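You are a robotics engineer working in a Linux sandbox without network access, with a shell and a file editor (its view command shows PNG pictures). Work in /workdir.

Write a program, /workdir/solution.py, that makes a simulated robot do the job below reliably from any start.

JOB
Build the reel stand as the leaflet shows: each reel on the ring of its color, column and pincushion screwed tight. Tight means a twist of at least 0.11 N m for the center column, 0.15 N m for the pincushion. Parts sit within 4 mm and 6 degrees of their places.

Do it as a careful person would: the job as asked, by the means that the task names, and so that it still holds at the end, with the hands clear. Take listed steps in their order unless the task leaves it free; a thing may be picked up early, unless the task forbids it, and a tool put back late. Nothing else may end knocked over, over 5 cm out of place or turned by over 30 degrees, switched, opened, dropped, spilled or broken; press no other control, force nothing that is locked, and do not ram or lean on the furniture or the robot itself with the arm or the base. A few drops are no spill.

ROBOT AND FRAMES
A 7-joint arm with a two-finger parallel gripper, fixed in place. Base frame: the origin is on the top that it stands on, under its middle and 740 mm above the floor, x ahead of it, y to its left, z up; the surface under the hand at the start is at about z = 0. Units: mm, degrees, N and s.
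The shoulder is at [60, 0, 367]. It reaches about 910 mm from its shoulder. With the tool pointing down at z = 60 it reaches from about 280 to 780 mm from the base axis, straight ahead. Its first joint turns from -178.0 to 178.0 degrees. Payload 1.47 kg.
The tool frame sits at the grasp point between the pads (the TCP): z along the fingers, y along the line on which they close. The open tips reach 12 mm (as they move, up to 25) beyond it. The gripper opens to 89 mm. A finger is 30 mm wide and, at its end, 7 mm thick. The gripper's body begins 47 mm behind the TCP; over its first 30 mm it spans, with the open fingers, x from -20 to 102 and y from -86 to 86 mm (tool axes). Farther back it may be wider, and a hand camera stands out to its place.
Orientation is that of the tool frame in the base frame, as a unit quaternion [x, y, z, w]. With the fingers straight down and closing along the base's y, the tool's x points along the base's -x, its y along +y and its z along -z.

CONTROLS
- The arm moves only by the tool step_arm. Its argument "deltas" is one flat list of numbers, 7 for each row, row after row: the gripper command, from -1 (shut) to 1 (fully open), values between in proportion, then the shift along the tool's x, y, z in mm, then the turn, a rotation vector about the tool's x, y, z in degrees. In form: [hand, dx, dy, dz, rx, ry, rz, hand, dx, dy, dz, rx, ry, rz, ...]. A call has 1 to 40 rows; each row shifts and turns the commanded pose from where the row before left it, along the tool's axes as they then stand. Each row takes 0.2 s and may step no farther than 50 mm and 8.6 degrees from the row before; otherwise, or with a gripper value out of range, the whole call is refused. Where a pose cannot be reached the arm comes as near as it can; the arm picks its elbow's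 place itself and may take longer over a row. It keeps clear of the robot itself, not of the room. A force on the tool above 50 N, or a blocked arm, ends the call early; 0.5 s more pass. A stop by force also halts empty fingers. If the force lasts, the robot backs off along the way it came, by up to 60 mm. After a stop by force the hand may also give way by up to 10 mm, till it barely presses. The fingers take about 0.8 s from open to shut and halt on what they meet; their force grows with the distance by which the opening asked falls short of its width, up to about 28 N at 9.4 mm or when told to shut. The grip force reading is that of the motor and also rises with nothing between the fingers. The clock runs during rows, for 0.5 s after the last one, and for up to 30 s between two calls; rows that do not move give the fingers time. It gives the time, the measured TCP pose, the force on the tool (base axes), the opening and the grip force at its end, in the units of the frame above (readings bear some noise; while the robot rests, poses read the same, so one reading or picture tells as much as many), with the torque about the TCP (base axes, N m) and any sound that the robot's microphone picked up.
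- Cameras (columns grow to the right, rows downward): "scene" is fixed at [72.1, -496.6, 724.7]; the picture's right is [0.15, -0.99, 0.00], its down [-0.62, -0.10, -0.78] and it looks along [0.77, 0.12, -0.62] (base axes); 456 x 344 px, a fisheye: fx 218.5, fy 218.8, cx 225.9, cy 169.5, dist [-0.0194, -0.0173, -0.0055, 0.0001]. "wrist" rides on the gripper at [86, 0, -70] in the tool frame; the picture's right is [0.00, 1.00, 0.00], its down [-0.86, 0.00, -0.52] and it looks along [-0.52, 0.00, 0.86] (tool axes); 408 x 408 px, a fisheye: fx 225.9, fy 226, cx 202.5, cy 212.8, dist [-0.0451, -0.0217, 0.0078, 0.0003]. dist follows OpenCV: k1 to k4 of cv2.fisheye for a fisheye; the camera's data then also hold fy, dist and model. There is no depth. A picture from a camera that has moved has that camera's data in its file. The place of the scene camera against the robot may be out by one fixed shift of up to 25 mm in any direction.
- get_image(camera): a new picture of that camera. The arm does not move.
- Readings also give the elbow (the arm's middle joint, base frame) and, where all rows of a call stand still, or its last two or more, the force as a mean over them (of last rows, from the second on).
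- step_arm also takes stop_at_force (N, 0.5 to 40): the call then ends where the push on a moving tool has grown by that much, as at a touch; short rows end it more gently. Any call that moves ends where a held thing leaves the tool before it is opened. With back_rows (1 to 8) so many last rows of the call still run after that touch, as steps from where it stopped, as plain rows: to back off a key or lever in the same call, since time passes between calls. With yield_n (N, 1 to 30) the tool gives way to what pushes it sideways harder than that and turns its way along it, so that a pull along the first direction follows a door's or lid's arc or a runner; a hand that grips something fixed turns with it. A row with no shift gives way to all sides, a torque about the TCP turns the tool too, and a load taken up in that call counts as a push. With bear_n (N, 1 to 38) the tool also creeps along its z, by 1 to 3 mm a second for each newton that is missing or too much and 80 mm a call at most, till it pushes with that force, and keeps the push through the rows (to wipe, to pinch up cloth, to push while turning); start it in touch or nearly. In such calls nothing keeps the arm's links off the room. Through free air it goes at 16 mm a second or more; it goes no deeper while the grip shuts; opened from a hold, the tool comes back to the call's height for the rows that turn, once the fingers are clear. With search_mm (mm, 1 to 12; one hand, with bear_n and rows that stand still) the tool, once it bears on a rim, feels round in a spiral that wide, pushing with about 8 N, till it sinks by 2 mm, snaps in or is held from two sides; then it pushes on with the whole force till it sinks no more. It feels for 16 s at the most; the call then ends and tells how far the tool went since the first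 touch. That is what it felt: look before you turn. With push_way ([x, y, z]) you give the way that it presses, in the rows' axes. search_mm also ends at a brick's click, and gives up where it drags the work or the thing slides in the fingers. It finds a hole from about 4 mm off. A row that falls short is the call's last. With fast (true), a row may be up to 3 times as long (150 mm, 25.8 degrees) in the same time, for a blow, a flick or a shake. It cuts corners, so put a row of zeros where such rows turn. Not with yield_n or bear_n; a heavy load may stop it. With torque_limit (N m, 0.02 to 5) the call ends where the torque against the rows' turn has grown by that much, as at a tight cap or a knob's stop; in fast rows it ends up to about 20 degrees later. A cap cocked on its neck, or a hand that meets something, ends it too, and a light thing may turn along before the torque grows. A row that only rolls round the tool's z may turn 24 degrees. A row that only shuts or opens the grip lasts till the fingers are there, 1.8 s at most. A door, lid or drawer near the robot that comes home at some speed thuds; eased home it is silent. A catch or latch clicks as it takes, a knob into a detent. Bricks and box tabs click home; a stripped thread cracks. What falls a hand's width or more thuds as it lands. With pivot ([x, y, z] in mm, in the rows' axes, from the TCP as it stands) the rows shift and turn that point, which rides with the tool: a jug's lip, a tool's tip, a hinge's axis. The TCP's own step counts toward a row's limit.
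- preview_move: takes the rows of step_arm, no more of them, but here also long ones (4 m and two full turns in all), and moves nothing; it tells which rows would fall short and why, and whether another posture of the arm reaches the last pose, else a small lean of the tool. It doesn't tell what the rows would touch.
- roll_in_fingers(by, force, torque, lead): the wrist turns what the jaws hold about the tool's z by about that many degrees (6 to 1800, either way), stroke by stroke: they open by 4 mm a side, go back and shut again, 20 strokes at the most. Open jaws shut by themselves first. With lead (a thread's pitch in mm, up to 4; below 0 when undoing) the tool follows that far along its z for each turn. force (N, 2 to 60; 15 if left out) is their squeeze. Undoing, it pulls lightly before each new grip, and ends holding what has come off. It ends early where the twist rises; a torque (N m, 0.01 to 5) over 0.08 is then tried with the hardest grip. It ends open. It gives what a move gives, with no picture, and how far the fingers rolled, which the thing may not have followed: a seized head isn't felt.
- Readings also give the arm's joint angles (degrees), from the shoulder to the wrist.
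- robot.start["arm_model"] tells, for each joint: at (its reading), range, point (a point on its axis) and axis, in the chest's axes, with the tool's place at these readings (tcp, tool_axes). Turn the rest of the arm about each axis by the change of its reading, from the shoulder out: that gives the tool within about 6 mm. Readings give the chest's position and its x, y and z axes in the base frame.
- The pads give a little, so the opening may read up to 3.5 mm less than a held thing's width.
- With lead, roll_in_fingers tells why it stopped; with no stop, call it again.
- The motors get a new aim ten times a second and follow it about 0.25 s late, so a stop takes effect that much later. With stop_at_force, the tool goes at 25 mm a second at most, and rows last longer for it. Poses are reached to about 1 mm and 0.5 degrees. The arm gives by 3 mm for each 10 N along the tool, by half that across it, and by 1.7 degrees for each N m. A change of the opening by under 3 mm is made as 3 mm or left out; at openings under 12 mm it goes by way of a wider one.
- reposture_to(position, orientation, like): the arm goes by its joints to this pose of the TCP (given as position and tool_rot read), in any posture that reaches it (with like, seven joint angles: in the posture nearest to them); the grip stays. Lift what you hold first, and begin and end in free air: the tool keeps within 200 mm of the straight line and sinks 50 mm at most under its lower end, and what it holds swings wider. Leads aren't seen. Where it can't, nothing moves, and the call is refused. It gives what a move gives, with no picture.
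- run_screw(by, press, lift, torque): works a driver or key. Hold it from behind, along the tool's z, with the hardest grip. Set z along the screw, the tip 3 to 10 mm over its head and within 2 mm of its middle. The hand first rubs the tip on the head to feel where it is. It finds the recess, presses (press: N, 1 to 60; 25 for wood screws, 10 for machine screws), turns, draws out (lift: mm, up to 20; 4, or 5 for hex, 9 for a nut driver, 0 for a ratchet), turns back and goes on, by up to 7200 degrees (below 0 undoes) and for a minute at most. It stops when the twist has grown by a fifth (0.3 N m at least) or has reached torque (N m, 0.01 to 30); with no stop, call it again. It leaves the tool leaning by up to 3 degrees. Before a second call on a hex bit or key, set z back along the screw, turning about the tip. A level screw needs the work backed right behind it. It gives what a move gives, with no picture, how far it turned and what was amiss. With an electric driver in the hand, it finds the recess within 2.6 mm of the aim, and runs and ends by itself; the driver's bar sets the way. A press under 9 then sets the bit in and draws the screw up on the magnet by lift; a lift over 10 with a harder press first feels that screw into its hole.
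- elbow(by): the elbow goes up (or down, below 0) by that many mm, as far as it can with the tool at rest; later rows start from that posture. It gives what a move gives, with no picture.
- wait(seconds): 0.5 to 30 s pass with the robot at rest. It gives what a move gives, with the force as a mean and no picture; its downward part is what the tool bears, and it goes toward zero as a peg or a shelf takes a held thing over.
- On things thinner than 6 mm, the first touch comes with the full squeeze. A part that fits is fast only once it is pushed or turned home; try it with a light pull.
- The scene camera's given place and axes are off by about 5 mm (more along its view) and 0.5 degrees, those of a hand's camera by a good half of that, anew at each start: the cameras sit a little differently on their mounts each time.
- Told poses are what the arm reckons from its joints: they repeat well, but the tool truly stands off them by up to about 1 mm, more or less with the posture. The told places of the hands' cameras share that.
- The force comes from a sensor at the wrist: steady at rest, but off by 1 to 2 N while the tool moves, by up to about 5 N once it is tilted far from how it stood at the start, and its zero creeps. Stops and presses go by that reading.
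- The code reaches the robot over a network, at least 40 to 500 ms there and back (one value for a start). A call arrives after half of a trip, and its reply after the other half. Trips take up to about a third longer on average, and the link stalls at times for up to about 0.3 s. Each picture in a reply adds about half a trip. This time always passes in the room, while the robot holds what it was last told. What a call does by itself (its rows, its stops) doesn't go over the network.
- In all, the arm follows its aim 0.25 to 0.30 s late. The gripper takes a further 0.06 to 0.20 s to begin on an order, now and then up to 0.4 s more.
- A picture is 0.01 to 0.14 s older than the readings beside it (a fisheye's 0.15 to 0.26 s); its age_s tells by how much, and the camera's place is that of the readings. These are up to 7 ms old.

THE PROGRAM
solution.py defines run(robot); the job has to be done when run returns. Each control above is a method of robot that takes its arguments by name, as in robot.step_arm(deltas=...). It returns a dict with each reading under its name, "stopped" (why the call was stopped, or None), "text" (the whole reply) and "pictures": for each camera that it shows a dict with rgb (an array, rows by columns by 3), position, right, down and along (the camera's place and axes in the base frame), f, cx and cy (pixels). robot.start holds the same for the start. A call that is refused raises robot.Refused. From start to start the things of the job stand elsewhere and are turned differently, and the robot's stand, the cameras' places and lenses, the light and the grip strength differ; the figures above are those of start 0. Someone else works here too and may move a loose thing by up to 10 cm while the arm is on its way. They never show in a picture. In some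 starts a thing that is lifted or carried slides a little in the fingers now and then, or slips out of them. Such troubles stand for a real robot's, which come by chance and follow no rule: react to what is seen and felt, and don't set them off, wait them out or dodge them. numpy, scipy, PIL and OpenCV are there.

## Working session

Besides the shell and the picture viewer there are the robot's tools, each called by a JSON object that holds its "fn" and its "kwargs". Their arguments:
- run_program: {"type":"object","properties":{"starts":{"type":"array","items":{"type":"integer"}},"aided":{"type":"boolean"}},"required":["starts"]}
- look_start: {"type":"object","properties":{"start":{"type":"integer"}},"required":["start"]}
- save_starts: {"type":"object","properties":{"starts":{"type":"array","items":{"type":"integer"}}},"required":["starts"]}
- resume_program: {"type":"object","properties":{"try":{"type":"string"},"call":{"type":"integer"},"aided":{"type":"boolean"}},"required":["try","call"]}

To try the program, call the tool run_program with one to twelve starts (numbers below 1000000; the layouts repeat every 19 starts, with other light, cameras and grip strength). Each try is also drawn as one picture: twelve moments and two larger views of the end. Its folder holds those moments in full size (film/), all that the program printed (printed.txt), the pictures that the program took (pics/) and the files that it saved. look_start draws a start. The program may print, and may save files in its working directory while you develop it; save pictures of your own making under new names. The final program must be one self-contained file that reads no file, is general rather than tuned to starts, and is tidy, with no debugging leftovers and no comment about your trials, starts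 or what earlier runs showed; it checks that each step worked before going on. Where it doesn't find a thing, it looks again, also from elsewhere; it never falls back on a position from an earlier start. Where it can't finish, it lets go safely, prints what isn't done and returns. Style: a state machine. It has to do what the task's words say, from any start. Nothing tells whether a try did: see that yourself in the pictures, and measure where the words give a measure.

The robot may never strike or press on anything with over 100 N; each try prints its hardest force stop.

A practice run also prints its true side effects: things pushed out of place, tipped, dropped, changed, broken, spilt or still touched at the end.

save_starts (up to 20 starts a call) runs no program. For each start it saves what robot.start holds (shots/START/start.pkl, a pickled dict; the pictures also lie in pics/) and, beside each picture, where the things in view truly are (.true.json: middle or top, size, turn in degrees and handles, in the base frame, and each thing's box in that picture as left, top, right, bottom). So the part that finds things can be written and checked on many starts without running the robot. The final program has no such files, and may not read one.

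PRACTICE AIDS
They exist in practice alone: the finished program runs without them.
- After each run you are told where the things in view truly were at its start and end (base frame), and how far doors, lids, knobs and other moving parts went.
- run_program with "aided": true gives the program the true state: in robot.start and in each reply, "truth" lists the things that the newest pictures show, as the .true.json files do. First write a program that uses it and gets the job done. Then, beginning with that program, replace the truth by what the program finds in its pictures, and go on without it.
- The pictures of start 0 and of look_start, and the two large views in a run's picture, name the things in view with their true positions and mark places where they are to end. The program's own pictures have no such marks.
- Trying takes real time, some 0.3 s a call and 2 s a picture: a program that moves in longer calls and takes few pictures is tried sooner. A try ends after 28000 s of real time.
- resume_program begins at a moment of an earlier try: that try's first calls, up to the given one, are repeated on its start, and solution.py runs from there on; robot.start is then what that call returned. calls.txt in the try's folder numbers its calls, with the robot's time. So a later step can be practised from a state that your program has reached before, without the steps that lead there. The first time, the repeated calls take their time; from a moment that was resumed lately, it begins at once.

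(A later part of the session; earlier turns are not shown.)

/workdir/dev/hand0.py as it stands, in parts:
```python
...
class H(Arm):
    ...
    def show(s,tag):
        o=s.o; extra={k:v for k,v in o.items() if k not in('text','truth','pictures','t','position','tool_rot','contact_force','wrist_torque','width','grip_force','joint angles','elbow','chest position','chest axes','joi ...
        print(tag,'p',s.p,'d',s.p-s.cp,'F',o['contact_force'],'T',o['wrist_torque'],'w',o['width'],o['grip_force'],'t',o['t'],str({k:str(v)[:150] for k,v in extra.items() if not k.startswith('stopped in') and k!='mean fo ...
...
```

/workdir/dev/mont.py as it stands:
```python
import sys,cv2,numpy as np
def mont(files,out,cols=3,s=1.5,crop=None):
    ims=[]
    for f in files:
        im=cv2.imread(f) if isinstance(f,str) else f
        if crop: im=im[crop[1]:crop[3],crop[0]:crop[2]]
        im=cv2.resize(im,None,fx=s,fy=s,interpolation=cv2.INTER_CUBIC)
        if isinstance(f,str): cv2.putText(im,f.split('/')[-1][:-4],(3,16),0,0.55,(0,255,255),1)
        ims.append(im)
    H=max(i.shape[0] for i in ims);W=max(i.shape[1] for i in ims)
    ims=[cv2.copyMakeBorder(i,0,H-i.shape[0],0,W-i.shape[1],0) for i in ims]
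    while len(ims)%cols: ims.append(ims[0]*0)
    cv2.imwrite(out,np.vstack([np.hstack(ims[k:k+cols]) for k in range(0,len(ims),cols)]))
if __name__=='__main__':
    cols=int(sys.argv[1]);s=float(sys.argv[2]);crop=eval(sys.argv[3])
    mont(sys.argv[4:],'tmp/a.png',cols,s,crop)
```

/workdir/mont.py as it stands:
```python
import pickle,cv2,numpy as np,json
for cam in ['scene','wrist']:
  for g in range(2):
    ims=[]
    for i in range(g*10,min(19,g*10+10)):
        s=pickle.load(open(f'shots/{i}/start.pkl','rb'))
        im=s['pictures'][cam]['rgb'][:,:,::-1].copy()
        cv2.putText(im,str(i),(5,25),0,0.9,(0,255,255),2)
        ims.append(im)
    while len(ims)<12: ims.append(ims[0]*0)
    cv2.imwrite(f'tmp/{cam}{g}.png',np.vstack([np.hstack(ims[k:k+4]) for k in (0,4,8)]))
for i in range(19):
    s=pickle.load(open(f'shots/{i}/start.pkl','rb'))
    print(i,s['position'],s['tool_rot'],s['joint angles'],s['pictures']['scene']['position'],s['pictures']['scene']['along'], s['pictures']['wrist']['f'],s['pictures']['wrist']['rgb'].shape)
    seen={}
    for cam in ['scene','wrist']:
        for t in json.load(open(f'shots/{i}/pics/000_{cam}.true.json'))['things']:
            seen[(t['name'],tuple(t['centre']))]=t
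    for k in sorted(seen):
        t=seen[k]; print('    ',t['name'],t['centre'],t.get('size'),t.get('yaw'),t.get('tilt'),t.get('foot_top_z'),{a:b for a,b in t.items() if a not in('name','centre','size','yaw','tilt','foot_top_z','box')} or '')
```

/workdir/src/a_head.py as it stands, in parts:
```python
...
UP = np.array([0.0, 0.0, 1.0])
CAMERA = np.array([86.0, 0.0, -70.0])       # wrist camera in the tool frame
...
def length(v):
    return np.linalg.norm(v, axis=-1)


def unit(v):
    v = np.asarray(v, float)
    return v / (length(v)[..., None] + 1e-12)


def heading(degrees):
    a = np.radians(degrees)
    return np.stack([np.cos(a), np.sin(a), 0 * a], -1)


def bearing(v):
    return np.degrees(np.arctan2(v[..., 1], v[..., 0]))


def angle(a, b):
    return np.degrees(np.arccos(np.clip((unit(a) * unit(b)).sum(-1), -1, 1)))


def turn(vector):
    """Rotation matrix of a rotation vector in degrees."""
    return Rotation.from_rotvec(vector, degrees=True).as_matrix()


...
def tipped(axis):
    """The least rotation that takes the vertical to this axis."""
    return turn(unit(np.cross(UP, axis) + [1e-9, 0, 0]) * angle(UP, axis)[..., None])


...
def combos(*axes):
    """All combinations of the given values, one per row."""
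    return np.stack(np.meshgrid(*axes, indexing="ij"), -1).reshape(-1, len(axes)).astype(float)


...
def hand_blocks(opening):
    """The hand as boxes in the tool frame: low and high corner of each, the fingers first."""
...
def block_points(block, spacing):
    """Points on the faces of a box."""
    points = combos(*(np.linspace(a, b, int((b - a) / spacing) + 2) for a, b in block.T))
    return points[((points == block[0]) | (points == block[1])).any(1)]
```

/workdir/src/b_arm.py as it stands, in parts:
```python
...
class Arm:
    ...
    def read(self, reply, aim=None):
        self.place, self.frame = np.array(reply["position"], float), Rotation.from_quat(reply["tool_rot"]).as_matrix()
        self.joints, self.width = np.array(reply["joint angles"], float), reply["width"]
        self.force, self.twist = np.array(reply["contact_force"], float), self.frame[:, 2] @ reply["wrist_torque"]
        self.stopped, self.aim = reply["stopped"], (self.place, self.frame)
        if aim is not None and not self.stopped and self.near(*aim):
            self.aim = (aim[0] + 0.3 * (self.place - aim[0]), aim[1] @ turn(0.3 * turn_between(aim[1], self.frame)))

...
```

View /workdir/runs/013_start45/film.png

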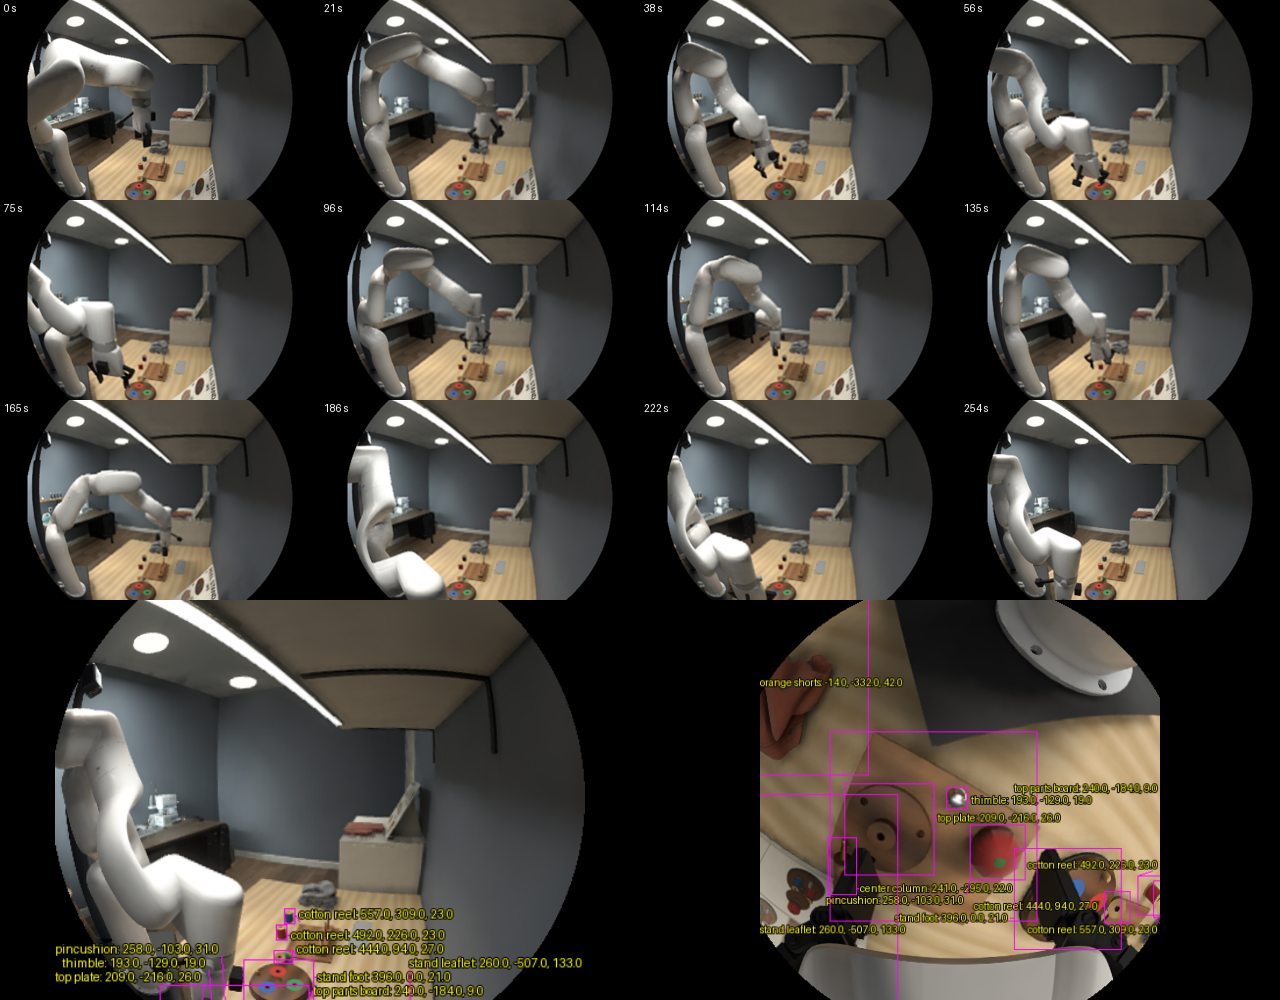

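```bash
cd /workdir; python3 - <<'E'
import sys; sys.path.insert(0,'dev')
from mont import *
import pickle
d=pickle.load(open('runs/013_start45/data.pkl','rb'))
S=d['shots']; print([(i,s['tag']) for i,s in enumerate(S)])
mont([S[i]['pic']['rgb'][:,:,::-1].copy() for i in (0,1,2,3,8,9,10,26,27,28,29,37)],'tmp/a.png',4,1)
E
```

```text
[(0, 'start'), (1, 'high'), (2, 'high'), (3, 'high'), (4, 'foot'), (5, 'foot'), (6, 'foot'), (7, 'foot'), (8, 'survey'), (9, 'survey'), (10, 'survey'), (11, 'survey'), (12, 'survey'), (13, 'survey'), (14, 'cotton reel'), (15, 'cotton reel'), (16, 'cotton reel'), (17, 'cotton reel'), (18, 'cotton reel'), (19, 'cotton reel'), (20, 'cotton reel'), (21, 'cotton reel'), (22, 'cotton reel'), (23, 'brass rod'), (24, 'brass rod'), (25, 'brass rod'), (26, 'center column'), (27, 'center column'), (28, 'center column'), (29, 'top plate'), (30, 'top plate'), (31, 'top plate'), (32, 'pincushion'), (33, 'pincushion'), (34, 'pincushion'), (35, 'thimble'), (36, 'thimble'), (37, 'thimble')]
```

View /workdir/tmp/a.png

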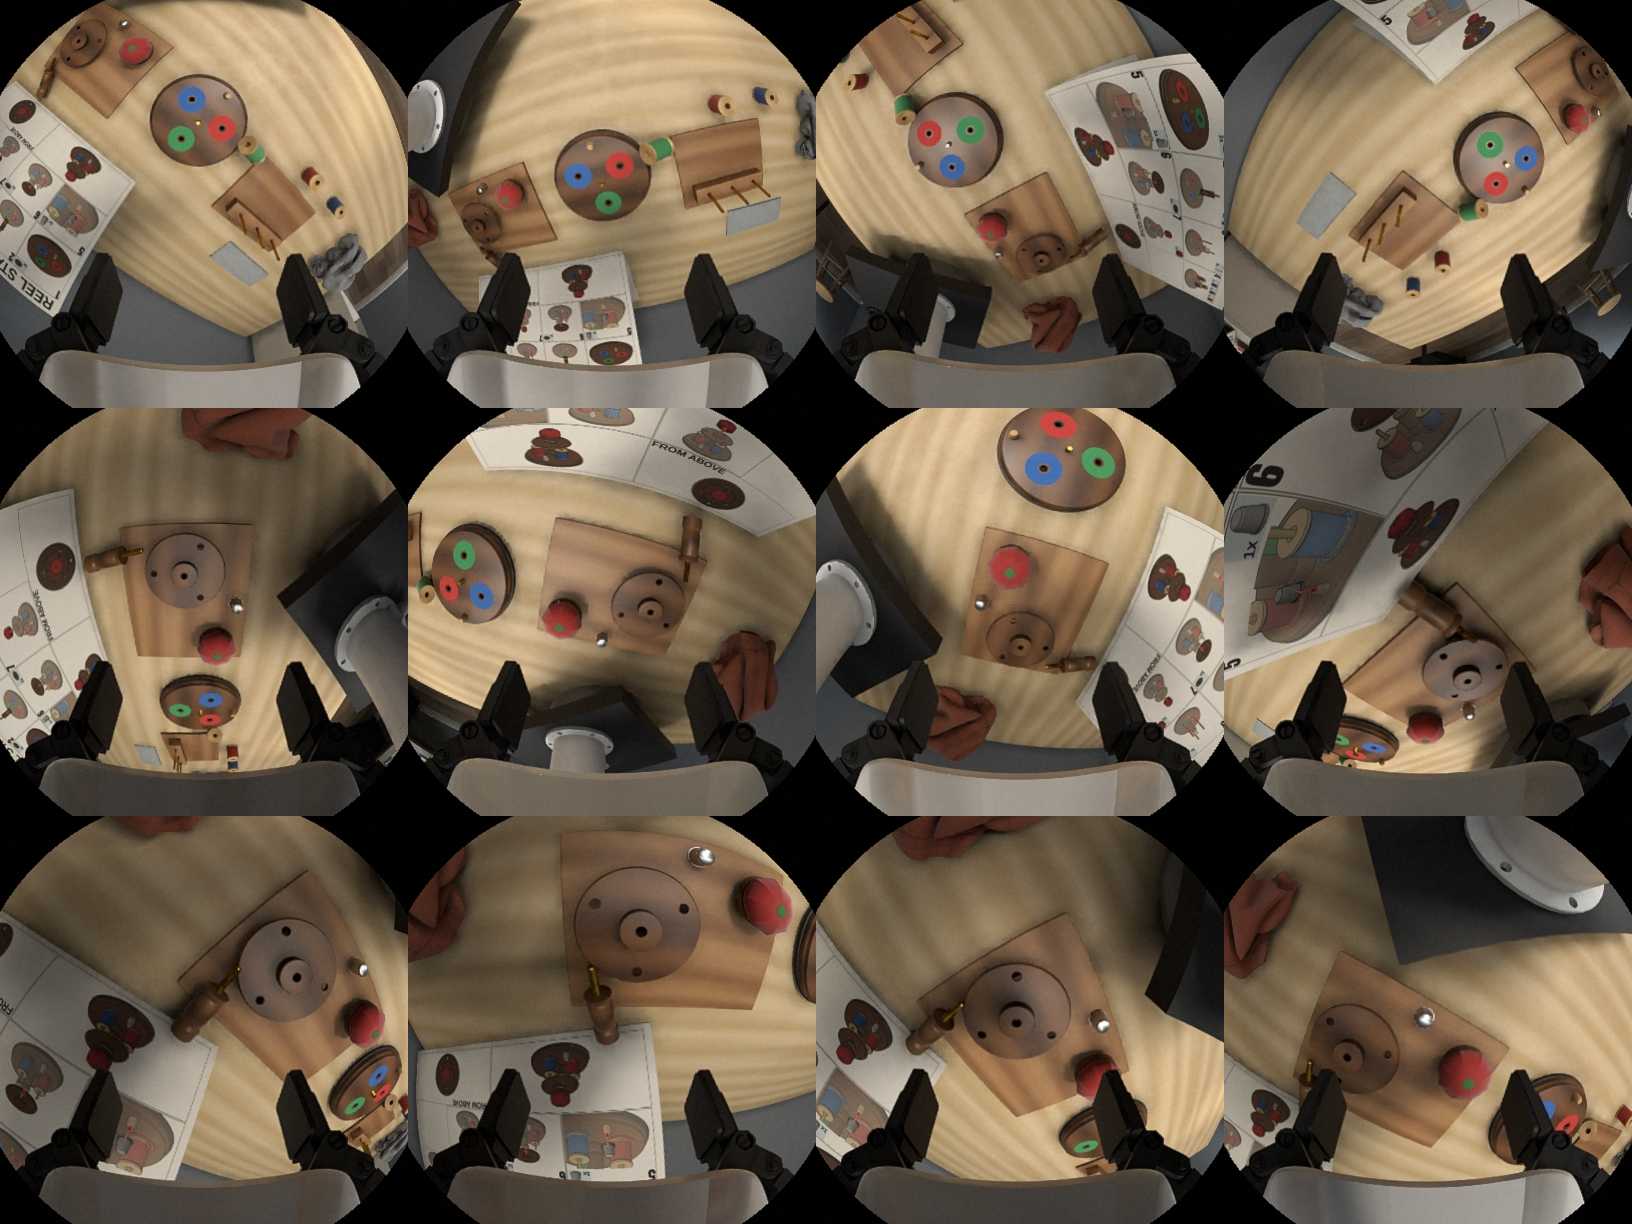

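```bash
cd /workdir; cat > src/c_view.py <<'E'
# ---------------------------------------------------------------- pictures

def sample(image, pixels):
    """Values of an image at pixel positions of any array shape; zero outside it."""
    flat = pixels.reshape(-1, 2)
    padded = np.zeros((len(flat) // 1024 + 1, 1024, 2), np.float32)
    padded.reshape(-1, 2)[:len(flat)] = flat
    values = cv2.remap(image, padded, None, cv2.INTER_LINEAR)
    return values.reshape(-1, *image.shape[2:])[:len(flat)].reshape(*pixels.shape[:-1], *image.shape[2:])


def blur(image, sigma):
    return cv2.GaussianBlur(image, (0, 0), sigma)


def ramp(value, zero, one):
    return np.clip((value - zero) / (one - zero), 0, 1)


class View:
    """One picture of the wrist camera: its geometry, its colour tones and its edges."""

    def __init__(self, picture, opening, mount):
        self.told = np.array(picture["position"], float)
        self.told_frame = Rotation.from_matrix(np.array([picture[k] for k in ("right", "down", "along")]).T).as_matrix()
        self.focal, self.middle = np.array([picture["f"], picture["fy"]]), np.array([picture["cx"], picture["cy"]])
        self.bend = [*picture["dist"][::-1], 1.0]
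        self.rgb = picture["rgb"].astype(np.float32)
        self.remount(mount)
        self.usable = self.unblocked(opening, mount)
        smooth = blur(self.rgb, 0.8)
        grey = smooth.mean(2, keepdims=True)
        smooth, level = grey + 2 * (smooth - grey), blur(grey, 3)[..., None] + 12
        self.slope_x, self.slope_y = (np.gradient(smooth, axis=k) / level for k in (1, 0))
        xx, yy, xy = ((a * b).mean(2) for a, b in ((self.slope_x,) * 2, (self.slope_y,) * 2, (self.slope_x, self.slope_y)))
        self.grain = np.dstack([xx - yy, 2 * xy]) * (self.usable / (xx + yy + 0.035 ** 2))[..., None]

    def remount(self, mount):
        """Corrects the told pose by the camera's shift and turn on its mount."""
        self.eye, self.frame = self.told + self.told_frame @ mount[:3], self.told_frame @ turn(mount[3:])

    def unblocked(self, opening, mount):
        """Where the picture shows neither the hand nor the rim of the lens."""
        rows, columns = np.indices(self.rgb.shape[:2])
        mask = (np.hypot(columns - self.middle[0], rows - self.middle[1]) < 1.02 * self.focal[0]).astype(np.float32)
        for block in hand_blocks(opening)[:10]:
            rays = ((block_points(block, 10) - CAMERA) @ CAMERA_FRAME - mount[:3]) @ turn(mount[3:])
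            cv2.fillConvexPoly(mask, cv2.convexHull(self.lens(rays).round().astype(np.int32)), 0.0)
        return cv2.erode(mask, np.ones((5, 5)), borderValue=0)

    def pixels(self, points):
        return self.lens((points - self.eye) @ self.frame)

    def lens(self, rays):
        off = np.hypot(rays[..., 0], rays[..., 1]) + 1e-9
        theta = np.minimum(np.arctan2(off, rays[..., 2]), 1.4)
        return rays[..., :2] * (theta * np.polyval(self.bend, theta ** 2) / off)[..., None] * self.focal + self.middle

    def shows(self, points):
        return sample(self.usable, self.pixels(points)) > 0.9

    def trace(self, points, tangents):
        """Pixels of points on a curve, and the curve's normals in the picture."""
        pixels = self.pixels(points)
        return pixels, unit(self.pixels(points + 0.1 * tangents) - pixels)[..., ::-1] * [1, -1]

    def pixel_rates(self, points):
        """How the pixels of these points move for a step along x, y and z."""
        return self.pixels(points[..., None, :] + 0.5 * np.eye(3)) - self.pixels(points[..., None, :] - 0.5 * np.eye(3))

    def nearest_edges(self, pixels, normals, reach):
        """Offsets along the normals to the edges near these pixels, and a weight for each."""
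        steps = np.arange(-reach - 2, reach + 2.1, 0.5)
        spots = pixels[:, None] + steps[:, None] * normals[:, None]
        sx, sy, nx, ny = sample(self.slope_x, spots), sample(self.slope_y, spots), *normals.T[:, :, None, None]
        across, along = length(sx * nx + sy * ny), length(sx * ny - sy * nx)
        strength = np.maximum(across - 0.7 * along, 0) * sample(self.usable, spots)
        crest = (across >= np.roll(across, 1, 1)) & (across >= np.roll(across, -1, 1)) & (abs(steps) <= reach)
        best = (crest * np.sqrt(strength) * np.exp(-(steps / reach) ** 2)).argmax(1)[:, None]
        peak = np.take_along_axis(strength * crest, best, 1)
        hump = np.maximum(strength - 0.6 * peak, 0) * (abs(steps - steps[best]) < 1.6) + 1e-9
        return (hump * steps).sum(1) / hump.sum(1), peak[:, 0] ** 2 / (peak[:, 0] ** 2 + 0.07 ** 2)


E
python3 - <<'E'
s=open('/workdir/src/a_head.py').read()
s=s.replace('''SIGHT = ''','''CAMERA_FRAME = np.array([[0, 1, 0], [-0.857, 0, -0.515], [-0.515, 0, 0.857]]).T
SIGHT = ''')
open('/workdir/src/a_head.py','w').write(s)
E
cat > src/d_shape.py <<'E'
# ---------------------------------------------------------------- shapes

class Shape:
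    """A turned part. Its profile runs from the middle of the bottom to the middle of the top, as rows of
    radius, height and the tone of the face that begins there. Discs are flat marks: x, y, height, radius, tone."""

    def __init__(self, name, profile, discs=(), turns=0):
        self.name, self.turns = name, turns
        corners, tones = np.array([row[:2] for row in profile], float), [row[2] for row in profile]
        self.radius, self.height = corners.max(0)
        runs = np.diff(corners, axis=0)
        normals = unit(runs[:, ::-1] * [1, -1])
        rims, sides, spots = [], [], []
        for k, (radius, height) in enumerate(corners[:-1]):
            if radius > 0:
                ways = self.around(radius)
                sharp = angle(normals[k - 1], normals[k]) > 50 or tones[k - 1] != tones[k]
                rims += [(radius * w + height * UP, np.cross(UP, w), *(n[0] * w + n[1] * UP for n in normals[k - 1:k + 1]),
                          sharp * UP) for w in ways]
            count = int(abs(runs[k, 1]) / 3.5)
            sides += [(*(corners[k] + runs[k] * (i + 0.5) / count), *normals[k]) for i in range(count)]
            count = int(length(runs[k]) / 9) + 1
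            for r, h in corners[k] + np.outer((np.arange(count) + 0.5) / count, runs[k]) if tones[k] else ():
                spots += [(r * w + h * UP, normals[k, 0] * w + normals[k, 1] * UP, tones[k]) for w in self.around(r / 2.5)]
        for x, y, height, radius, tone in discs:
            centre = np.array([x, y, height])
            rims += [(centre + radius * w, np.cross(UP, w), UP, UP, UP) for w in self.around(radius)]
            spots += [(centre + share * radius * w, UP, tone) for w in self.around(radius / 2.5) for share in (0.5, 0.87) if tone]
        self.rims, self.sides = np.array(rims), np.array(sides).reshape(-1, 4)
        self.spots, self.spot_tones = np.array([s[:2] for s in spots]), np.array([s[2] for s in spots])
        grid = combos(np.arange(-20, self.height + 20.1, 0.5), np.arange(0, self.radius + 20.1, 0.5))[:, ::-1]
        section = np.vstack([corners, corners[::-1] * [-1, 1]]).astype(np.float32)
        self.gaps = np.array([-cv2.pointPolygonTest(section, tuple(p), True) for p in grid], np.float32)
        self.gaps = self.gaps.reshape(-1, int(2 * self.radius + 41.2))

    @staticmethod
    def around(radius):
        return heading(np.linspace(0, 360, int(np.clip(1.8 * radius, 10, 60)), endpoint=False))

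    def gap(self, points):
        """Distance of points (own frame) from the surface, below zero inside."""
        at = np.stack([np.hypot(points[..., 0], points[..., 1]), points[..., 2] + 20], -1)
        near = np.clip(at, 0, (np.array(self.gaps.shape[::-1]) - 1.01) / 2)
        return sample(self.gaps, 2 * near) + length(at - near)

    def outline(self, eye):
        """Points and tangents of the edges that face an eye (all in the own frame)."""
        points, tangents, before, after, sharp = self.rims.swapaxes(0, 1)
        first, second = (((eye - points) * n).sum(1) > 0 for n in (before, after))
        keep = (first != second) | (first & (sharp[:, 2] > 0))
        points, tangents = [points[keep]], [tangents[keep]]
        r, h, outward, upward = self.sides.T
        cosine = (r - upward * (eye[2] - h) / outward) / (np.hypot(*eye[:2]) + 1e-9)
        r, h, outward, upward, cosine = np.c_[self.sides, cosine][abs(cosine) < 1].T[..., None]
        for side in (-1, 1):
            ways = heading(bearing(eye) + side * np.degrees(np.arccos(cosine[:, 0])))
            points.append(r * ways + h * UP)
            tangents.append(outward * UP - upward * ways)
        return np.vstack(points), np.vstack(tangents)


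class Body:
    """A shape at a pose: place is the middle of its bottom, the frame's z its axis."""

    def __init__(self, shape, place, frame=np.eye(3)):
        self.shape, self.place, self.frame, self.axis = shape, np.array(place, float), frame, frame[:, 2]
        self.middle, self.top = self.at(shape.height / 2), self.at(shape.height)
        self.tilt = angle(self.axis, UP)

    def at(self, height):
        return self.place + height * self.axis

    def moved(self, shift, spin=np.zeros(3)):
        frame = turn(spin) @ self.frame
        return Body(self.shape, self.middle + shift - self.shape.height / 2 * frame[:, 2], frame)

    def gap(self, points):
        return self.shape.gap((points - self.place) @ self.frame)

    def hides(self, points, eye):
        """Which points this body covers as seen from an eye."""
        rays, reach = unit(eye - points), np.hypot(self.shape.radius, self.shape.height / 2)
        closest = ((self.middle - points) * rays).sum(1)
        hidden = (length(points + closest[:, None] * rays - self.middle) < reach) & (closest > -reach)
        steps = np.maximum(closest[hidden, None] - reach, 1.0) + np.arange(0, 2 * reach, 3.0)
        hidden[hidden] = (self.gap(points[hidden, None] + steps[..., None] * rays[hidden, None]) < -0.3).any(1)
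        return hidden

    def in_sight(self, view, points, others):
        keep = view.shows(points)
        for body in (self, *others):
            keep[keep] = ~body.hides(points[keep], view.eye)
        return keep

    def outline(self, view, others=()):
        """Points and tangents of the edges that a view should show."""
        points, tangents = (p @ self.frame.T for p in self.shape.outline((view.eye - self.place) @ self.frame))
        keep = self.in_sight(view, points + self.place, others)
        return points[keep] + self.place, tangents[keep]

    def surface(self, view, others=()):
        """Points and tones of the faces that a view should show."""
        points, normals = self.shape.spots.swapaxes(0, 1) @ self.frame.T
        points = points + self.place
        keep = (unit(view.eye - points) * normals).sum(1) > 0.25
        keep[keep] = self.in_sight(view, points[keep], others)
        return points[keep], self.shape.spot_tones[keep]


def fit(body, views, slack, others=(), reaches=(5, 3, 2, 2), axes=np.eye(3)):
    """Shifts and turns a body till its outline lies on the edges in the views. Slack tells how far it may
    well go: three shifts and three turns, along the given axes."""
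    start, total, scale = body, np.zeros(6), np.kron(np.eye(2), axes) * slack
    for reach in reaches:
        rates, offsets, weights = [], [], []
        for view in views:
            points, tangents = body.outline(view, others)
            pixels, normals = view.trace(points, tangents)
            offset, weight = view.nearest_edges(pixels, normals, reach)
            rate = (view.pixel_rates(points) * normals[:, None]).sum(2)
            rates.append(np.hstack([rate, np.radians(np.cross(points - body.middle, rate))]) @ scale)
            offsets.append(offset)
            weights.append(weight)
        rates, offsets, weights, step = np.vstack(rates), np.hstack(offsets), np.hstack(weights), np.zeros(6)
        for width in (reach, reach / 2, reach / 3, reach / 4):
            trust = rates.T * weights / (1 + ((offsets - rates @ step) / width) ** 2)
            step = np.linalg.solve(trust @ rates + np.eye(6), trust @ offsets - total)
        total += step
        body = start.moved(*(scale @ total).reshape(2, 3))
    return body


def calibrate(foot, views, mount):
    """Finds how the camera sits on its mount, and the foot's pose, from views of the foot from several sides."""
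    for reach in (9, 6, 3, 2):
        edges = []
        for view in views:
            points, tangents = foot.outline(view)
            flat = (points[:, 2] > foot.top[2] - 0.5) & (length(points - foot.top) < 70)
            pixels, normals = view.trace(points[flat], tangents[flat])
            offset, weight = view.nearest_edges(pixels, normals, reach)
            edges.append((points[flat] - foot.place, pixels + offset[:, None] * normals, normals * weight[:, None]))

        def misses(x):
            found = [x[:6] / [4, 4, 4, 1, 1, 1]]
            for view, (points, pixels, normals) in zip(views, edges):
                view.remount(x[:6])
                found.append(((view.pixels(foot.place + [*x[6:8], 0] + points @ turn(x[8] * UP).T) - pixels) * normals).sum(1))
            return np.hstack(found)

        x = least_squares(misses, np.r_[mount, 0, 0, 0], loss="soft_l1", f_scale=reach / 6, diff_step=None).x
        mount, foot, error = x[:6], foot.moved([*x[6:8], 0], x[8] * UP), np.median(abs(misses(x)))
    return mount, foot, error


E
cat > src/e_parts.py <<'E'
# ---------------------------------------------------------------- the parts

RED, GREEN, BLUE, BRASS, BROWN, PALE, DARK, STEEL = range(1, 9)
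RINGS = {GREEN: 41 * heading(0), RED: 41 * heading(120), BLUE: 41 * heading(240)}
PEG = 65 * heading(180)

FOOT = Shape("foot", [(0, 0, 0), (86, 0, 0), (86, 12, 0), (78.5, 26.2, 0), (0, 26.2, 0)],
             [(*at[:2], 26.2, 22.4, tone) for tone, at in RINGS.items()], turns=1)
COLUMN = Shape("centre column", [(0, 0, BROWN), (13, 0, BROWN), (13, 12, BROWN), (10.5, 18, BROWN), (12.5, 25, BROWN),
                                 (12.5, 50, BROWN), (10, 57, BROWN), (13, 61, BROWN), (13, 65, BROWN), (3.5, 65, BRASS),
                                 (3.5, 90, BRASS), (0, 90, 0)])
ROD = Shape("rod", [(0, 0, BRASS), (2, 0, BRASS), (3, 2, BRASS), (3, 85, BRASS), (2, 87, BRASS), (0, 87, 0)])
REELS = {tone: Shape(f"{name} reel", [(0, 0, DARK), (5, 0, PALE), (17, 0, 0), (17, 4, 0), (16, 4, tone), (16, 42, 0),
                                      (17, 42, 0), (17, 46, PALE), (5, 46, DARK), (0, 46, 0)])
         for tone, name in ((GREEN, "green"), (RED, "red"), (BLUE, "blue"))}
THIMBLE = Shape("thimble", [(0, 0, 0), (10, 0, 0), (10, 2, 0), (9.2, 2, 0), (7.7, 18, STEEL), (5.5, 21, STEEL), (0, 22, 0)])
PLATE = Shape("top plate", [(0, 0, BROWN), (52, 0, BROWN), (52, 6, BROWN), (16.5, 6, BROWN), (16.5, 18, BROWN),
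                            (4.4, 18, DARK), (0, 18, 0)], [(*at[:2], 6, 4.4, 0) for at in RINGS.values()], turns=3)
CUSHION = Shape("pincushion", [(0, 0, BROWN), (26, 0, BROWN), (26, 14, RED), (28, 22, RED), (26, 31, RED), (19, 39, RED),
                               (6, 44, GREEN), (0, 45, 0)])


E
cat > dev/data.py <<'E'
import sys,glob,pickle,time,os
sys.path.insert(0,'/workdir/dev')
from mont import mont
import numpy as np
np.set_printoptions(precision=2,suppress=True,linewidth=200)
exec(''.join(open(f).read() for f in sorted(glob.glob('/workdir/src/[a-g]_*.py'))))
DATA={int(f.split('start')[1].split('/')[0]):f for f in sorted(glob.glob('/workdir/runs/01[23]_start*/data.pkl'))}
def tfoot(d):
    t=d['truth']['stand foot'][0]; return Body(FOOT,[*t['centre'][:2],0],turn(UP*(t['yaw']+90.)))
def load(n,verbose=False):
    d=pickle.load(open(DATA[n],'rb')); f=f'/workdir/tmp/mount{n}.npy'
    if verbose or not os.path.exists(f):
        vs=[View(s['pic'],s['w'],np.zeros(6)) for s in d['shots'] if s['tag'] in('foot','high')]
        m,foot,e=calibrate(tfoot(d),vs,np.zeros(6)); np.save(f,m); print(n,m,foot.place-tfoot(d).place,round(e,2))
    m=np.load(f); d['mount']=m
    d['views']=[View(s['pic'],s['w'],m) for s in d['shots']]
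    for v,s in zip(d['views'],d['shots']): v.tag=s['tag']
    return d
def draw(view,bodies,centre=None,half=45,zoom=4,others=()):
    c=view.pixels(bodies[0].middle if centre is None else centre)
    M=np.array([[zoom,0,zoom*(half-c[0])],[0,zoom,zoom*(half-c[1])]])
    g=view.rgb*(0.7+0.3*view.usable[...,None]); im=cv2.warpAffine(g,M,(2*half*zoom,)*2,flags=cv2.INTER_CUBIC)
    im=np.clip(im*max(1,110/(np.median(im)+1)),0,255).astype(np.uint8)[:,:,::-1].copy()
    for b in bodies:
        for p in view.pixels(b.outline(view,others)[0]): cv2.circle(im,tuple((M@[*p,1]).round().astype(int)),1,(255,255,0),-1)
    return im
def ortho(view,o,ex,ey,w,h,res,img=None):
    X,Y=np.meshgrid(np.arange(-w,w,res),np.arange(-h,h,res))
    return sample(view.rgb if img is None else img,view.pixels(np.array(o)+X[...,None]*np.array(ex)+Y[...,None]*np.array(ey)))
def bgr(a): return np.clip(a,0,255).astype(np.uint8)[:,:,::-1].copy()
E
python3 - <<'E'
import sys; sys.path.insert(0,'dev')
from data import *
t=time.time()
for n in DATA: d=load(n,True)
print(time.time()-t)
s=d['shots'][5]; v=d['views'][5]; print(s['R'].T@v.told_frame, s['R'].T@(v.told-s['p']))
import cam0
ims=[draw(v,[tfoot(d)],half=100,zoom=2) for v in d['views'][4:8]]
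m=np.load('tmp/cal35.npy')[:6]
for f,w in [('005_start35/grip1',88.8),('005_start35/grip0',44.4),('005_start35/grip-0.5',22),('005_start35/grip-0.8',9)]:
    p=pickle.load(open(f'runs/{f}.pkl','rb'))['pic']; v=View(p,w,m); im=bgr(255*(v.rgb/255)**.5)
    cs,_=cv2.findContours(v.usable.astype(np.uint8),cv2.RETR_LIST,cv2.CHAIN_APPROX_NONE); cv2.drawContours(im,cs,-1,(0,255,255)); ims.append(im)
mont(ims,'tmp/a.png',4,1)
E
```

```text
40 [ 0.26  0.12 -1.29  0.09  0.13 -0.37] [-0.81  0.03  0.  ] 0.2
50 [ 0.1   3.26  1.94 -0.33 -0.2  -0.05] [-0.3   0.22  0.  ] 0.14
39 [ 1.    0.76  4.01  0.38  0.08 -0.03] [-0.15 -0.56  0.  ] 0.13
41 [-2.06 -1.52 -0.71 -0.33 -0.03  0.13] [-0.24  0.61  0.  ] 0.15
42 [ 3.55  3.04  3.55 -0.17 -0.15  0.3 ] [ 0.51 -0.37  0.  ] 0.17
43 [-1.32 -2.93  2.21 -0.34 -0.14 -0.28] [0.29 0.49 0.  ] 0.15
45 [ 1.42 -1.27  1.17 -0.02  0.32  0.01] [ 0.   -0.83  0.  ] 0.14
47 [ 2.53 -0.95  0.74  0.01  0.48  0.17] [-0.73  0.27  0.  ] 0.16
49 [-0.96 -2.68 -1.97 -0.01  0.34  0.15] [-0.32 -0.02  0.  ] 0.12
51 [ 0.62 -2.6   2.37 -0.15 -0.    0.15] [ 0.28 -0.3   0.  ] 0.18
52 [-0.32 -2.05  2.91 -0.39  0.07  0.02] [-0.05 -0.16  0.  ] 0.16
53 [ 0.35  1.98 -4.25 -0.05  0.37  0.05] [0.16 0.11 0.  ] 0.18
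55 [-1.89  1.04 -1.18  0.25  0.34  0.24] [0.15 0.37 0.  ] 0.14
57 [ 0.36 -1.04  3.87 -0.12  0.47 -0.25] [0.79 0.07 0.  ] 0.13
12.469290733337402
[[-0.   -0.86 -0.52]
 [ 1.   -0.   -0.  ]
 [ 0.   -0.52  0.86]] [ 86.51   0.33 -69.95]
```

View /workdir/tmp/a.png

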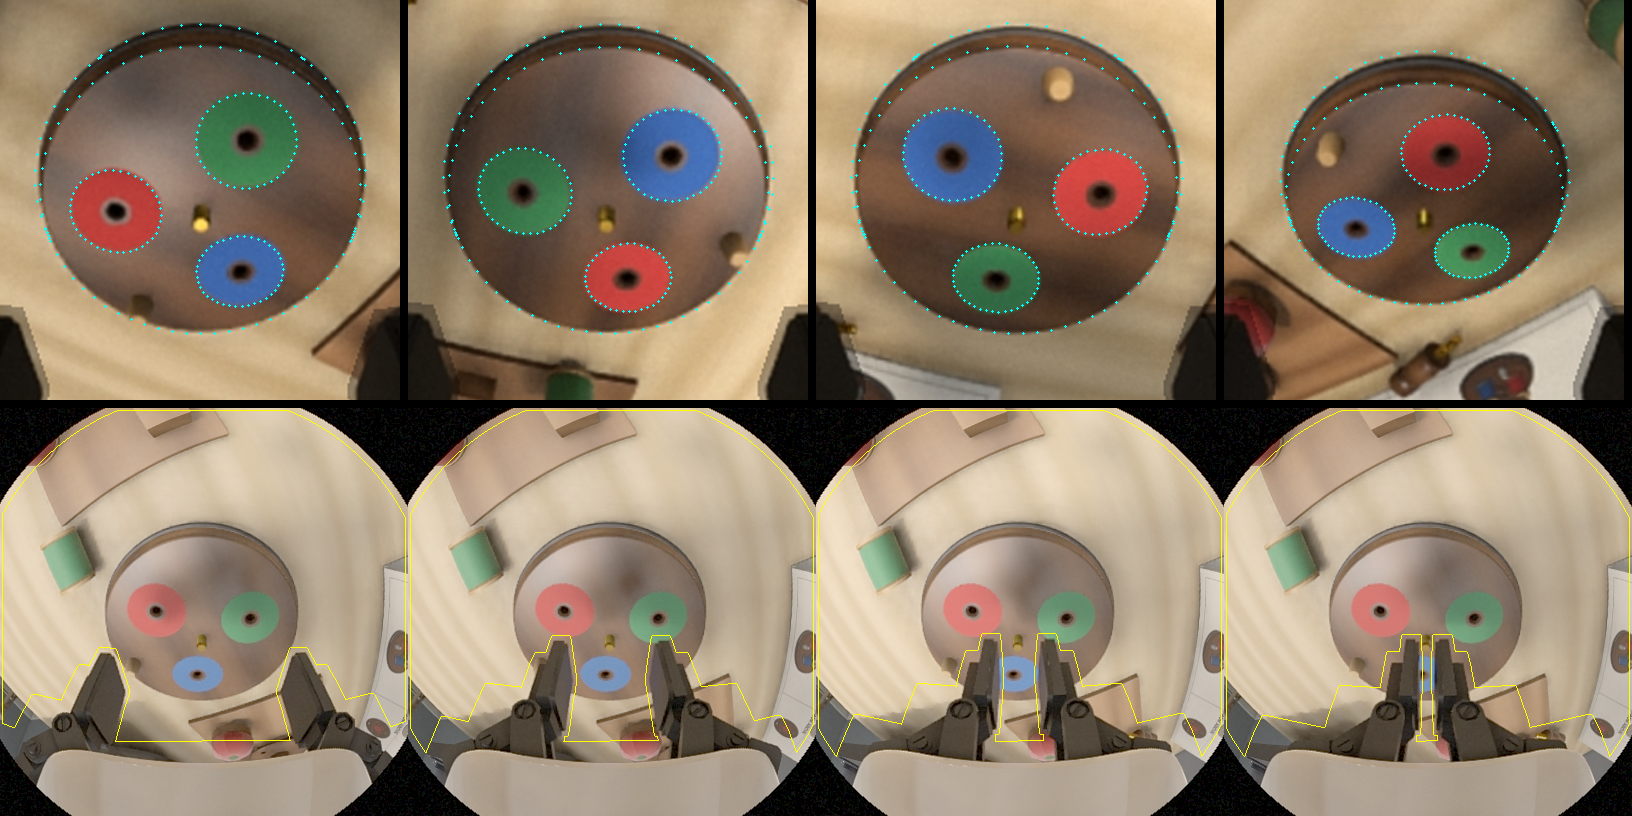

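```bash
cd /workdir; python3 - <<'E'
import sys; sys.path.insert(0,'dev')
from data import *
ims=[]
for n in (42,53):
    d=load(n); t=d['truth']['stand leaflet'][0]; c=np.array([*t['centre'][:2],0.]); b=heading(t['yaw']+90.); u=np.cross(UP,b)
    vs=[v for v in d['views'] if v.tag in('start','high','survey')]
    best=[]
    for off in np.arange(-104,-84,2.):
        for sl in np.arange(10,36,1.):
            e=b*np.sin(np.radians(sl))+UP*np.cos(np.radians(sl))
            I=np.array([ortho(v,c+off*b+e*135,u,e,190,115,3).mean(2) for v in vs]); M=np.array([ortho(v,c+off*b+e*135,u,e,190,115,3,v.usable) for v in vs])>.9
            I=np.array([(i-blur(i,6))/(blur(i,6)+5) for i in I])*M; m=I.sum(0)
            best.append(((m*m-(I*I).sum(0)).sum(),off,sl))
    _,off,sl=max(best); print(n,off,sl,t)
    e=b*np.sin(np.radians(sl))+UP*np.cos(np.radians(sl))
    for v in sorted(vs,key=lambda v:-ortho(v,c+off*b+e*135,u,e,230,160,3,v.usable).sum())[:2]:
        ims.append(bgr(ortho(v,c+off*b+e*140,-u,-e,250,180,1.25)))
    if n==53:
        for v in d['views'][4:8]: ims.append(bgr(v.rgb))
mont(ims,'tmp/a.png',4,1)
E
```

```text
42 -104.0 32.0 {'name': 'stand leaflet', 'centre': [125.0, -539.0, 133.0], 'size': [420.0, 193.0, 265.0], 'yaw': -180.0, 'tilt': 0, 'foot_top_z': [0.0, 265.0]}
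53 -104.0 32.0 {'name': 'stand leaflet', 'centre': [539.0, 42.0, 133.0], 'size': [420.0, 193.0, 265.0], 'yaw': -83.0, 'tilt': 0, 'foot_top_z': [0.0, 265.0]}
```

View /workdir/tmp/a.png

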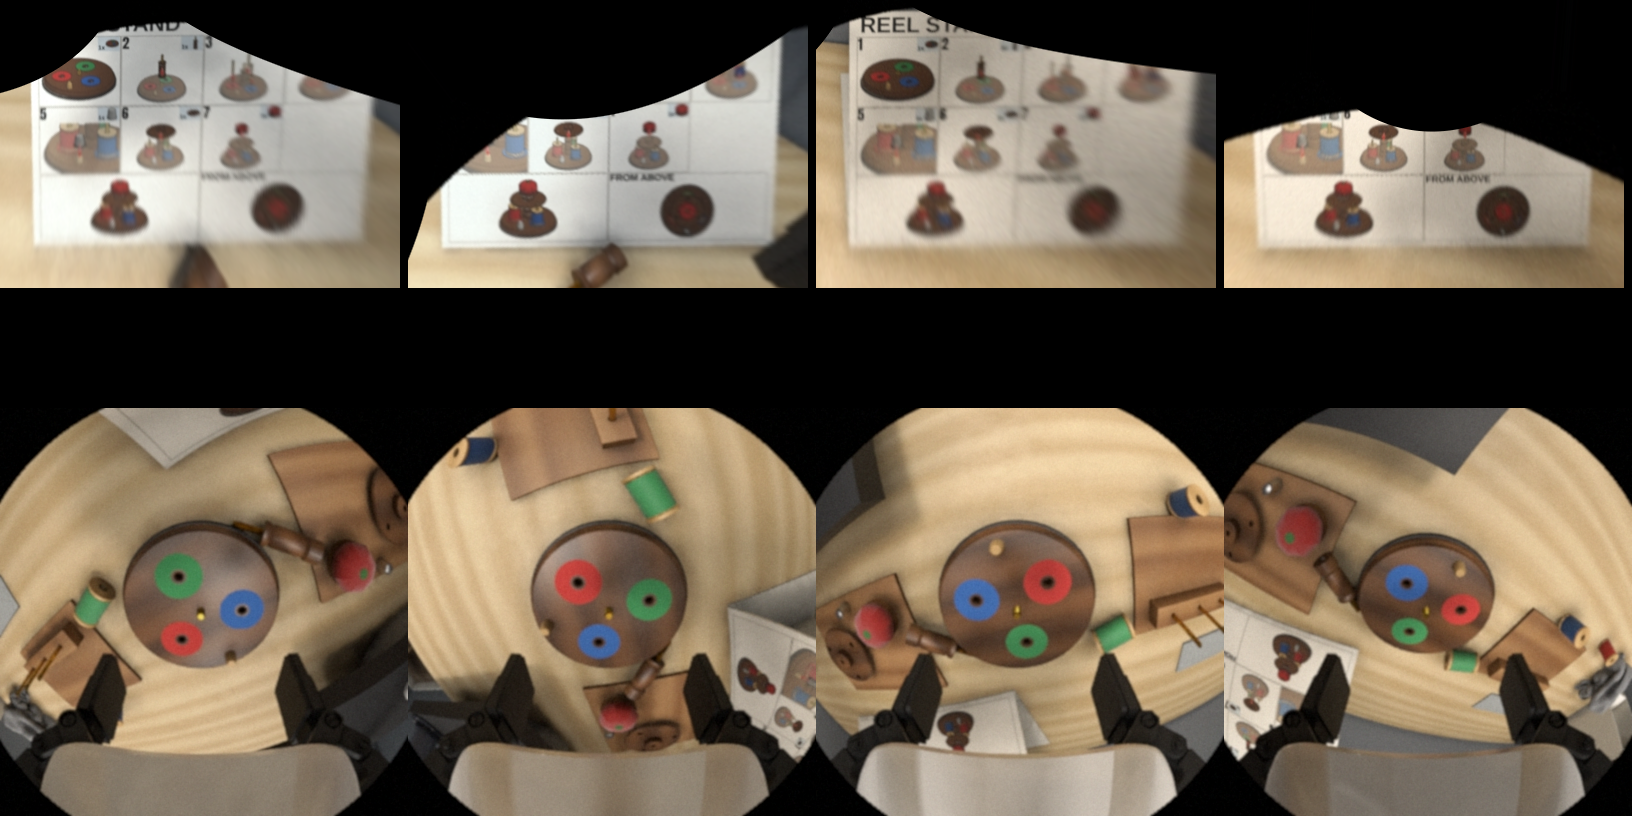

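```bash
cd /workdir; cat >> dev/data.py <<'E'
NAMES={'cotton reel':None,'brass rod':ROD,'center column':COLUMN,'top plate':PLATE,'pincushion':CUSHION,'thimble':THIMBLE}
def quality(b,vs):
    r=[]
    for v in vs:
        P,T=b.outline(v); uv,n=v.trace(P,T); g=sample(v.grain,uv); r+=list(g[:,0]*(n[:,0]**2-n[:,1]**2)+g[:,1]*2*n[:,0]*n[:,1])
    return np.mean(r) if r else 0
def truths(n,d):
    f=f'/workdir/tmp/truth{n}.pkl'
    shapes={s.name:s for s in [ROD,COLUMN,PLATE,CUSHION,THIMBLE,*REELS.values()]}
    if os.path.exists(f): return [(Body(shapes[a],b,c),[d['views'][i] for i in ix]) for a,b,c,ix in pickle.load(open(f,'rb'))]
    out=[]
    for name,shape in NAMES.items():
        for t in d['truth'][name]:
            c=np.array(t['centre']); ix=[i for i,v in enumerate(d['views']) if v.tag==name and length(v.pixels(c)-[202,202])<(60 if name=='brass rod' else 15)+(100 if name=='brass rod' else 0)]
            vs=[d['views'][i] for i in ix]
            if not vs: continue
            if name=='cotton reel':
                px=np.vstack([sample(v.rgb,v.pixels(c+combos([-8,0,8],[-8,0,8],[-12,0]))) for v in vs]); px=px/px.sum(1,keepdims=True)
                shape=REELS[[RED,GREEN,BLUE][np.argmax(np.percentile(px,85,0)-[.47,.36,.3])]]
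            tilt=float(t['tilt']); cands=[]
            for yaw in ([0] if tilt==0 else [t['yaw']-90.] if name=='center column' else np.arange(0,360,15.)):
                F=tipped(heading(yaw)*np.sin(np.radians(tilt))+UP*np.cos(np.radians(tilt)))
                if name=='top plate': F=turn(UP*(t['yaw']+90.))
                cands.append(Body(shape,c-F[:,2]*shape.height/2,F))
            b=max(cands,key=lambda b:quality(b,vs)); b=fit(b,vs,[1,1,1,3,3,3] if tilt else [1,1,.5,.1,.1,1]); out.append((b.shape.name,b.place,b.frame,ix))
            if length(b.middle-c)>1.5: print(n,name,b.middle-c,round(quality(b,vs),2))
    pickle.dump(out,open(f,'wb')); return truths(n,d)
E
python3 - <<'E'
import sys; sys.path.insert(0,'dev')
from data import *
for n in (42,53,57):
    d=load(n); t=d['truth']['stand leaflet'][0]; c=np.array([*t['centre'][:2],0.]); b=heading(t['yaw']+90.); u=np.cross(UP,b)
    vs=[v for v in d['views'] if v.tag in('start','high','survey')]
    best=[]
    for off in np.arange(-116,-90,2.):
        for sl in np.arange(20,40,1.):
            e=b*np.sin(np.radians(sl))+UP*np.cos(np.radians(sl))
            I=np.array([ortho(v,c+off*b+e*135,u,e,190,115,3).mean(2) for v in vs]); M=np.array([ortho(v,c+off*b+e*135,u,e,190,115,3,v.usable) for v in vs])>.9
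            I=np.array([(i-blur(i,6))/(blur(i,6)+5) for i in I])*M; m=I.sum(0)
            best.append(((m*m-(I*I).sum(0)).sum(),off,sl))
    print(n,sorted(best)[-3:])
acc={}
for n in DATA:
    d=load(n)
    for b,vs in truths(n,d):
        for v in vs:
            a=angle(v.eye-b.middle,b.axis)
            if b.shape is COLUMN and abs(a-90)<14 or b.shape.name.endswith('reel') and abs(a-90)<14:
                e=unit(np.cross(b.axis,v.eye-b.middle)); im=ortho(v,b.middle,b.axis,e,55,25,.125); acc.setdefault(b.shape.name[-4:],[]).append(im/im.mean())
            if b.shape in(THIMBLE,CUSHION,ROD,PLATE) and b.tilt<3 and 24<a<34 or b.shape.name.endswith('reel') and b.tilt<3 and 24<a<34:
                e=unit(np.cross(b.axis,v.eye-b.middle)); f=unit(np.cross(e,v.eye-b.middle)); r=max(b.shape.radius*1.3,b.shape.height*.4); im=ortho(v,b.middle,e,f,r,r,r/200.)[:400,:400]
                acc.setdefault(b.shape.name[-4:]+'2',[]).append(im/im.mean())
                P=b.outline(v)[0]; w=unit(v.eye-b.middle); Q=v.eye+(P-v.eye)*(((b.middle-v.eye)@w)/((P-v.eye)@w))[:,None]-b.middle
                if 27<a<29 or b.shape.name[-4:]+'p' not in acc: acc[b.shape.name[-4:]+'p']=np.c_[Q@e,Q@f]*200/r+200
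ims=[]
for k in ('lumn','reel'):
    im=bgr(np.median(acc[k],0)*120)
    for x in range(0,880,40): cv2.line(im,(x,0),(x,10+10*(x%80==0)),(0,255,255))
    for y in range(0,400,40): cv2.line(im,(0,y),(10,y),(0,255,255))
    ims.append(im)
top=np.hstack(ims); ims=[]
for k in ('mble','hion','late','reel'):
    im=bgr(np.median(acc[k+'2'],0)*120)
    for p in acc[k+'p']: cv2.circle(im,tuple(p.round().astype(int)),1,(255,255,0),-1)
    ims.append(cv2.copyMakeBorder(im,0,0,0,40,0))
cv2.imwrite('tmp/a.png',np.vstack([top,np.hstack(ims)]))
E
```

```text
42 [(np.float32(11275.904), np.float64(-104.0), np.float64(33.0)), (np.float32(11371.828), np.float64(-102.0), np.float64(31.0)), (np.float32(11389.447), np.float64(-104.0), np.float64(32.0))]
53 [(np.float32(5689.635), np.float64(-106.0), np.float64(33.0)), (np.float32(5721.0547), np.float64(-104.0), np.float64(31.0)), (np.float32(5772.005), np.float64(-104.0), np.float64(32.0))]
57 [(np.float32(12010.804), np.float64(-98.0), np.float64(30.0)), (np.float32(12214.095), np.float64(-102.0), np.float64(32.0)), (np.float32(12275.916), np.float64(-100.0), np.float64(31.0))]
40 center column [0.74 1.17 0.66] 0.2
41 pincushion [-2.56  0.39  0.2 ] 0.67
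41 thimble [-2.08 -1.02  0.02] 0.53
45 cotton reel [-0.46 -1.44 -0.25] 0.72
45 thimble [-0.48 -1.38  0.37] 0.54
49 thimble [1.27 1.07 0.05] 0.6
52 center column [ 1.24  1.18 -0.64] 0.21
52 pincushion [ 2.   -0.73  0.05] 0.61
52 thimble [2.35 0.85 0.03] 0.62
55 pincushion [-0.66  0.16  1.44] 0.69
```

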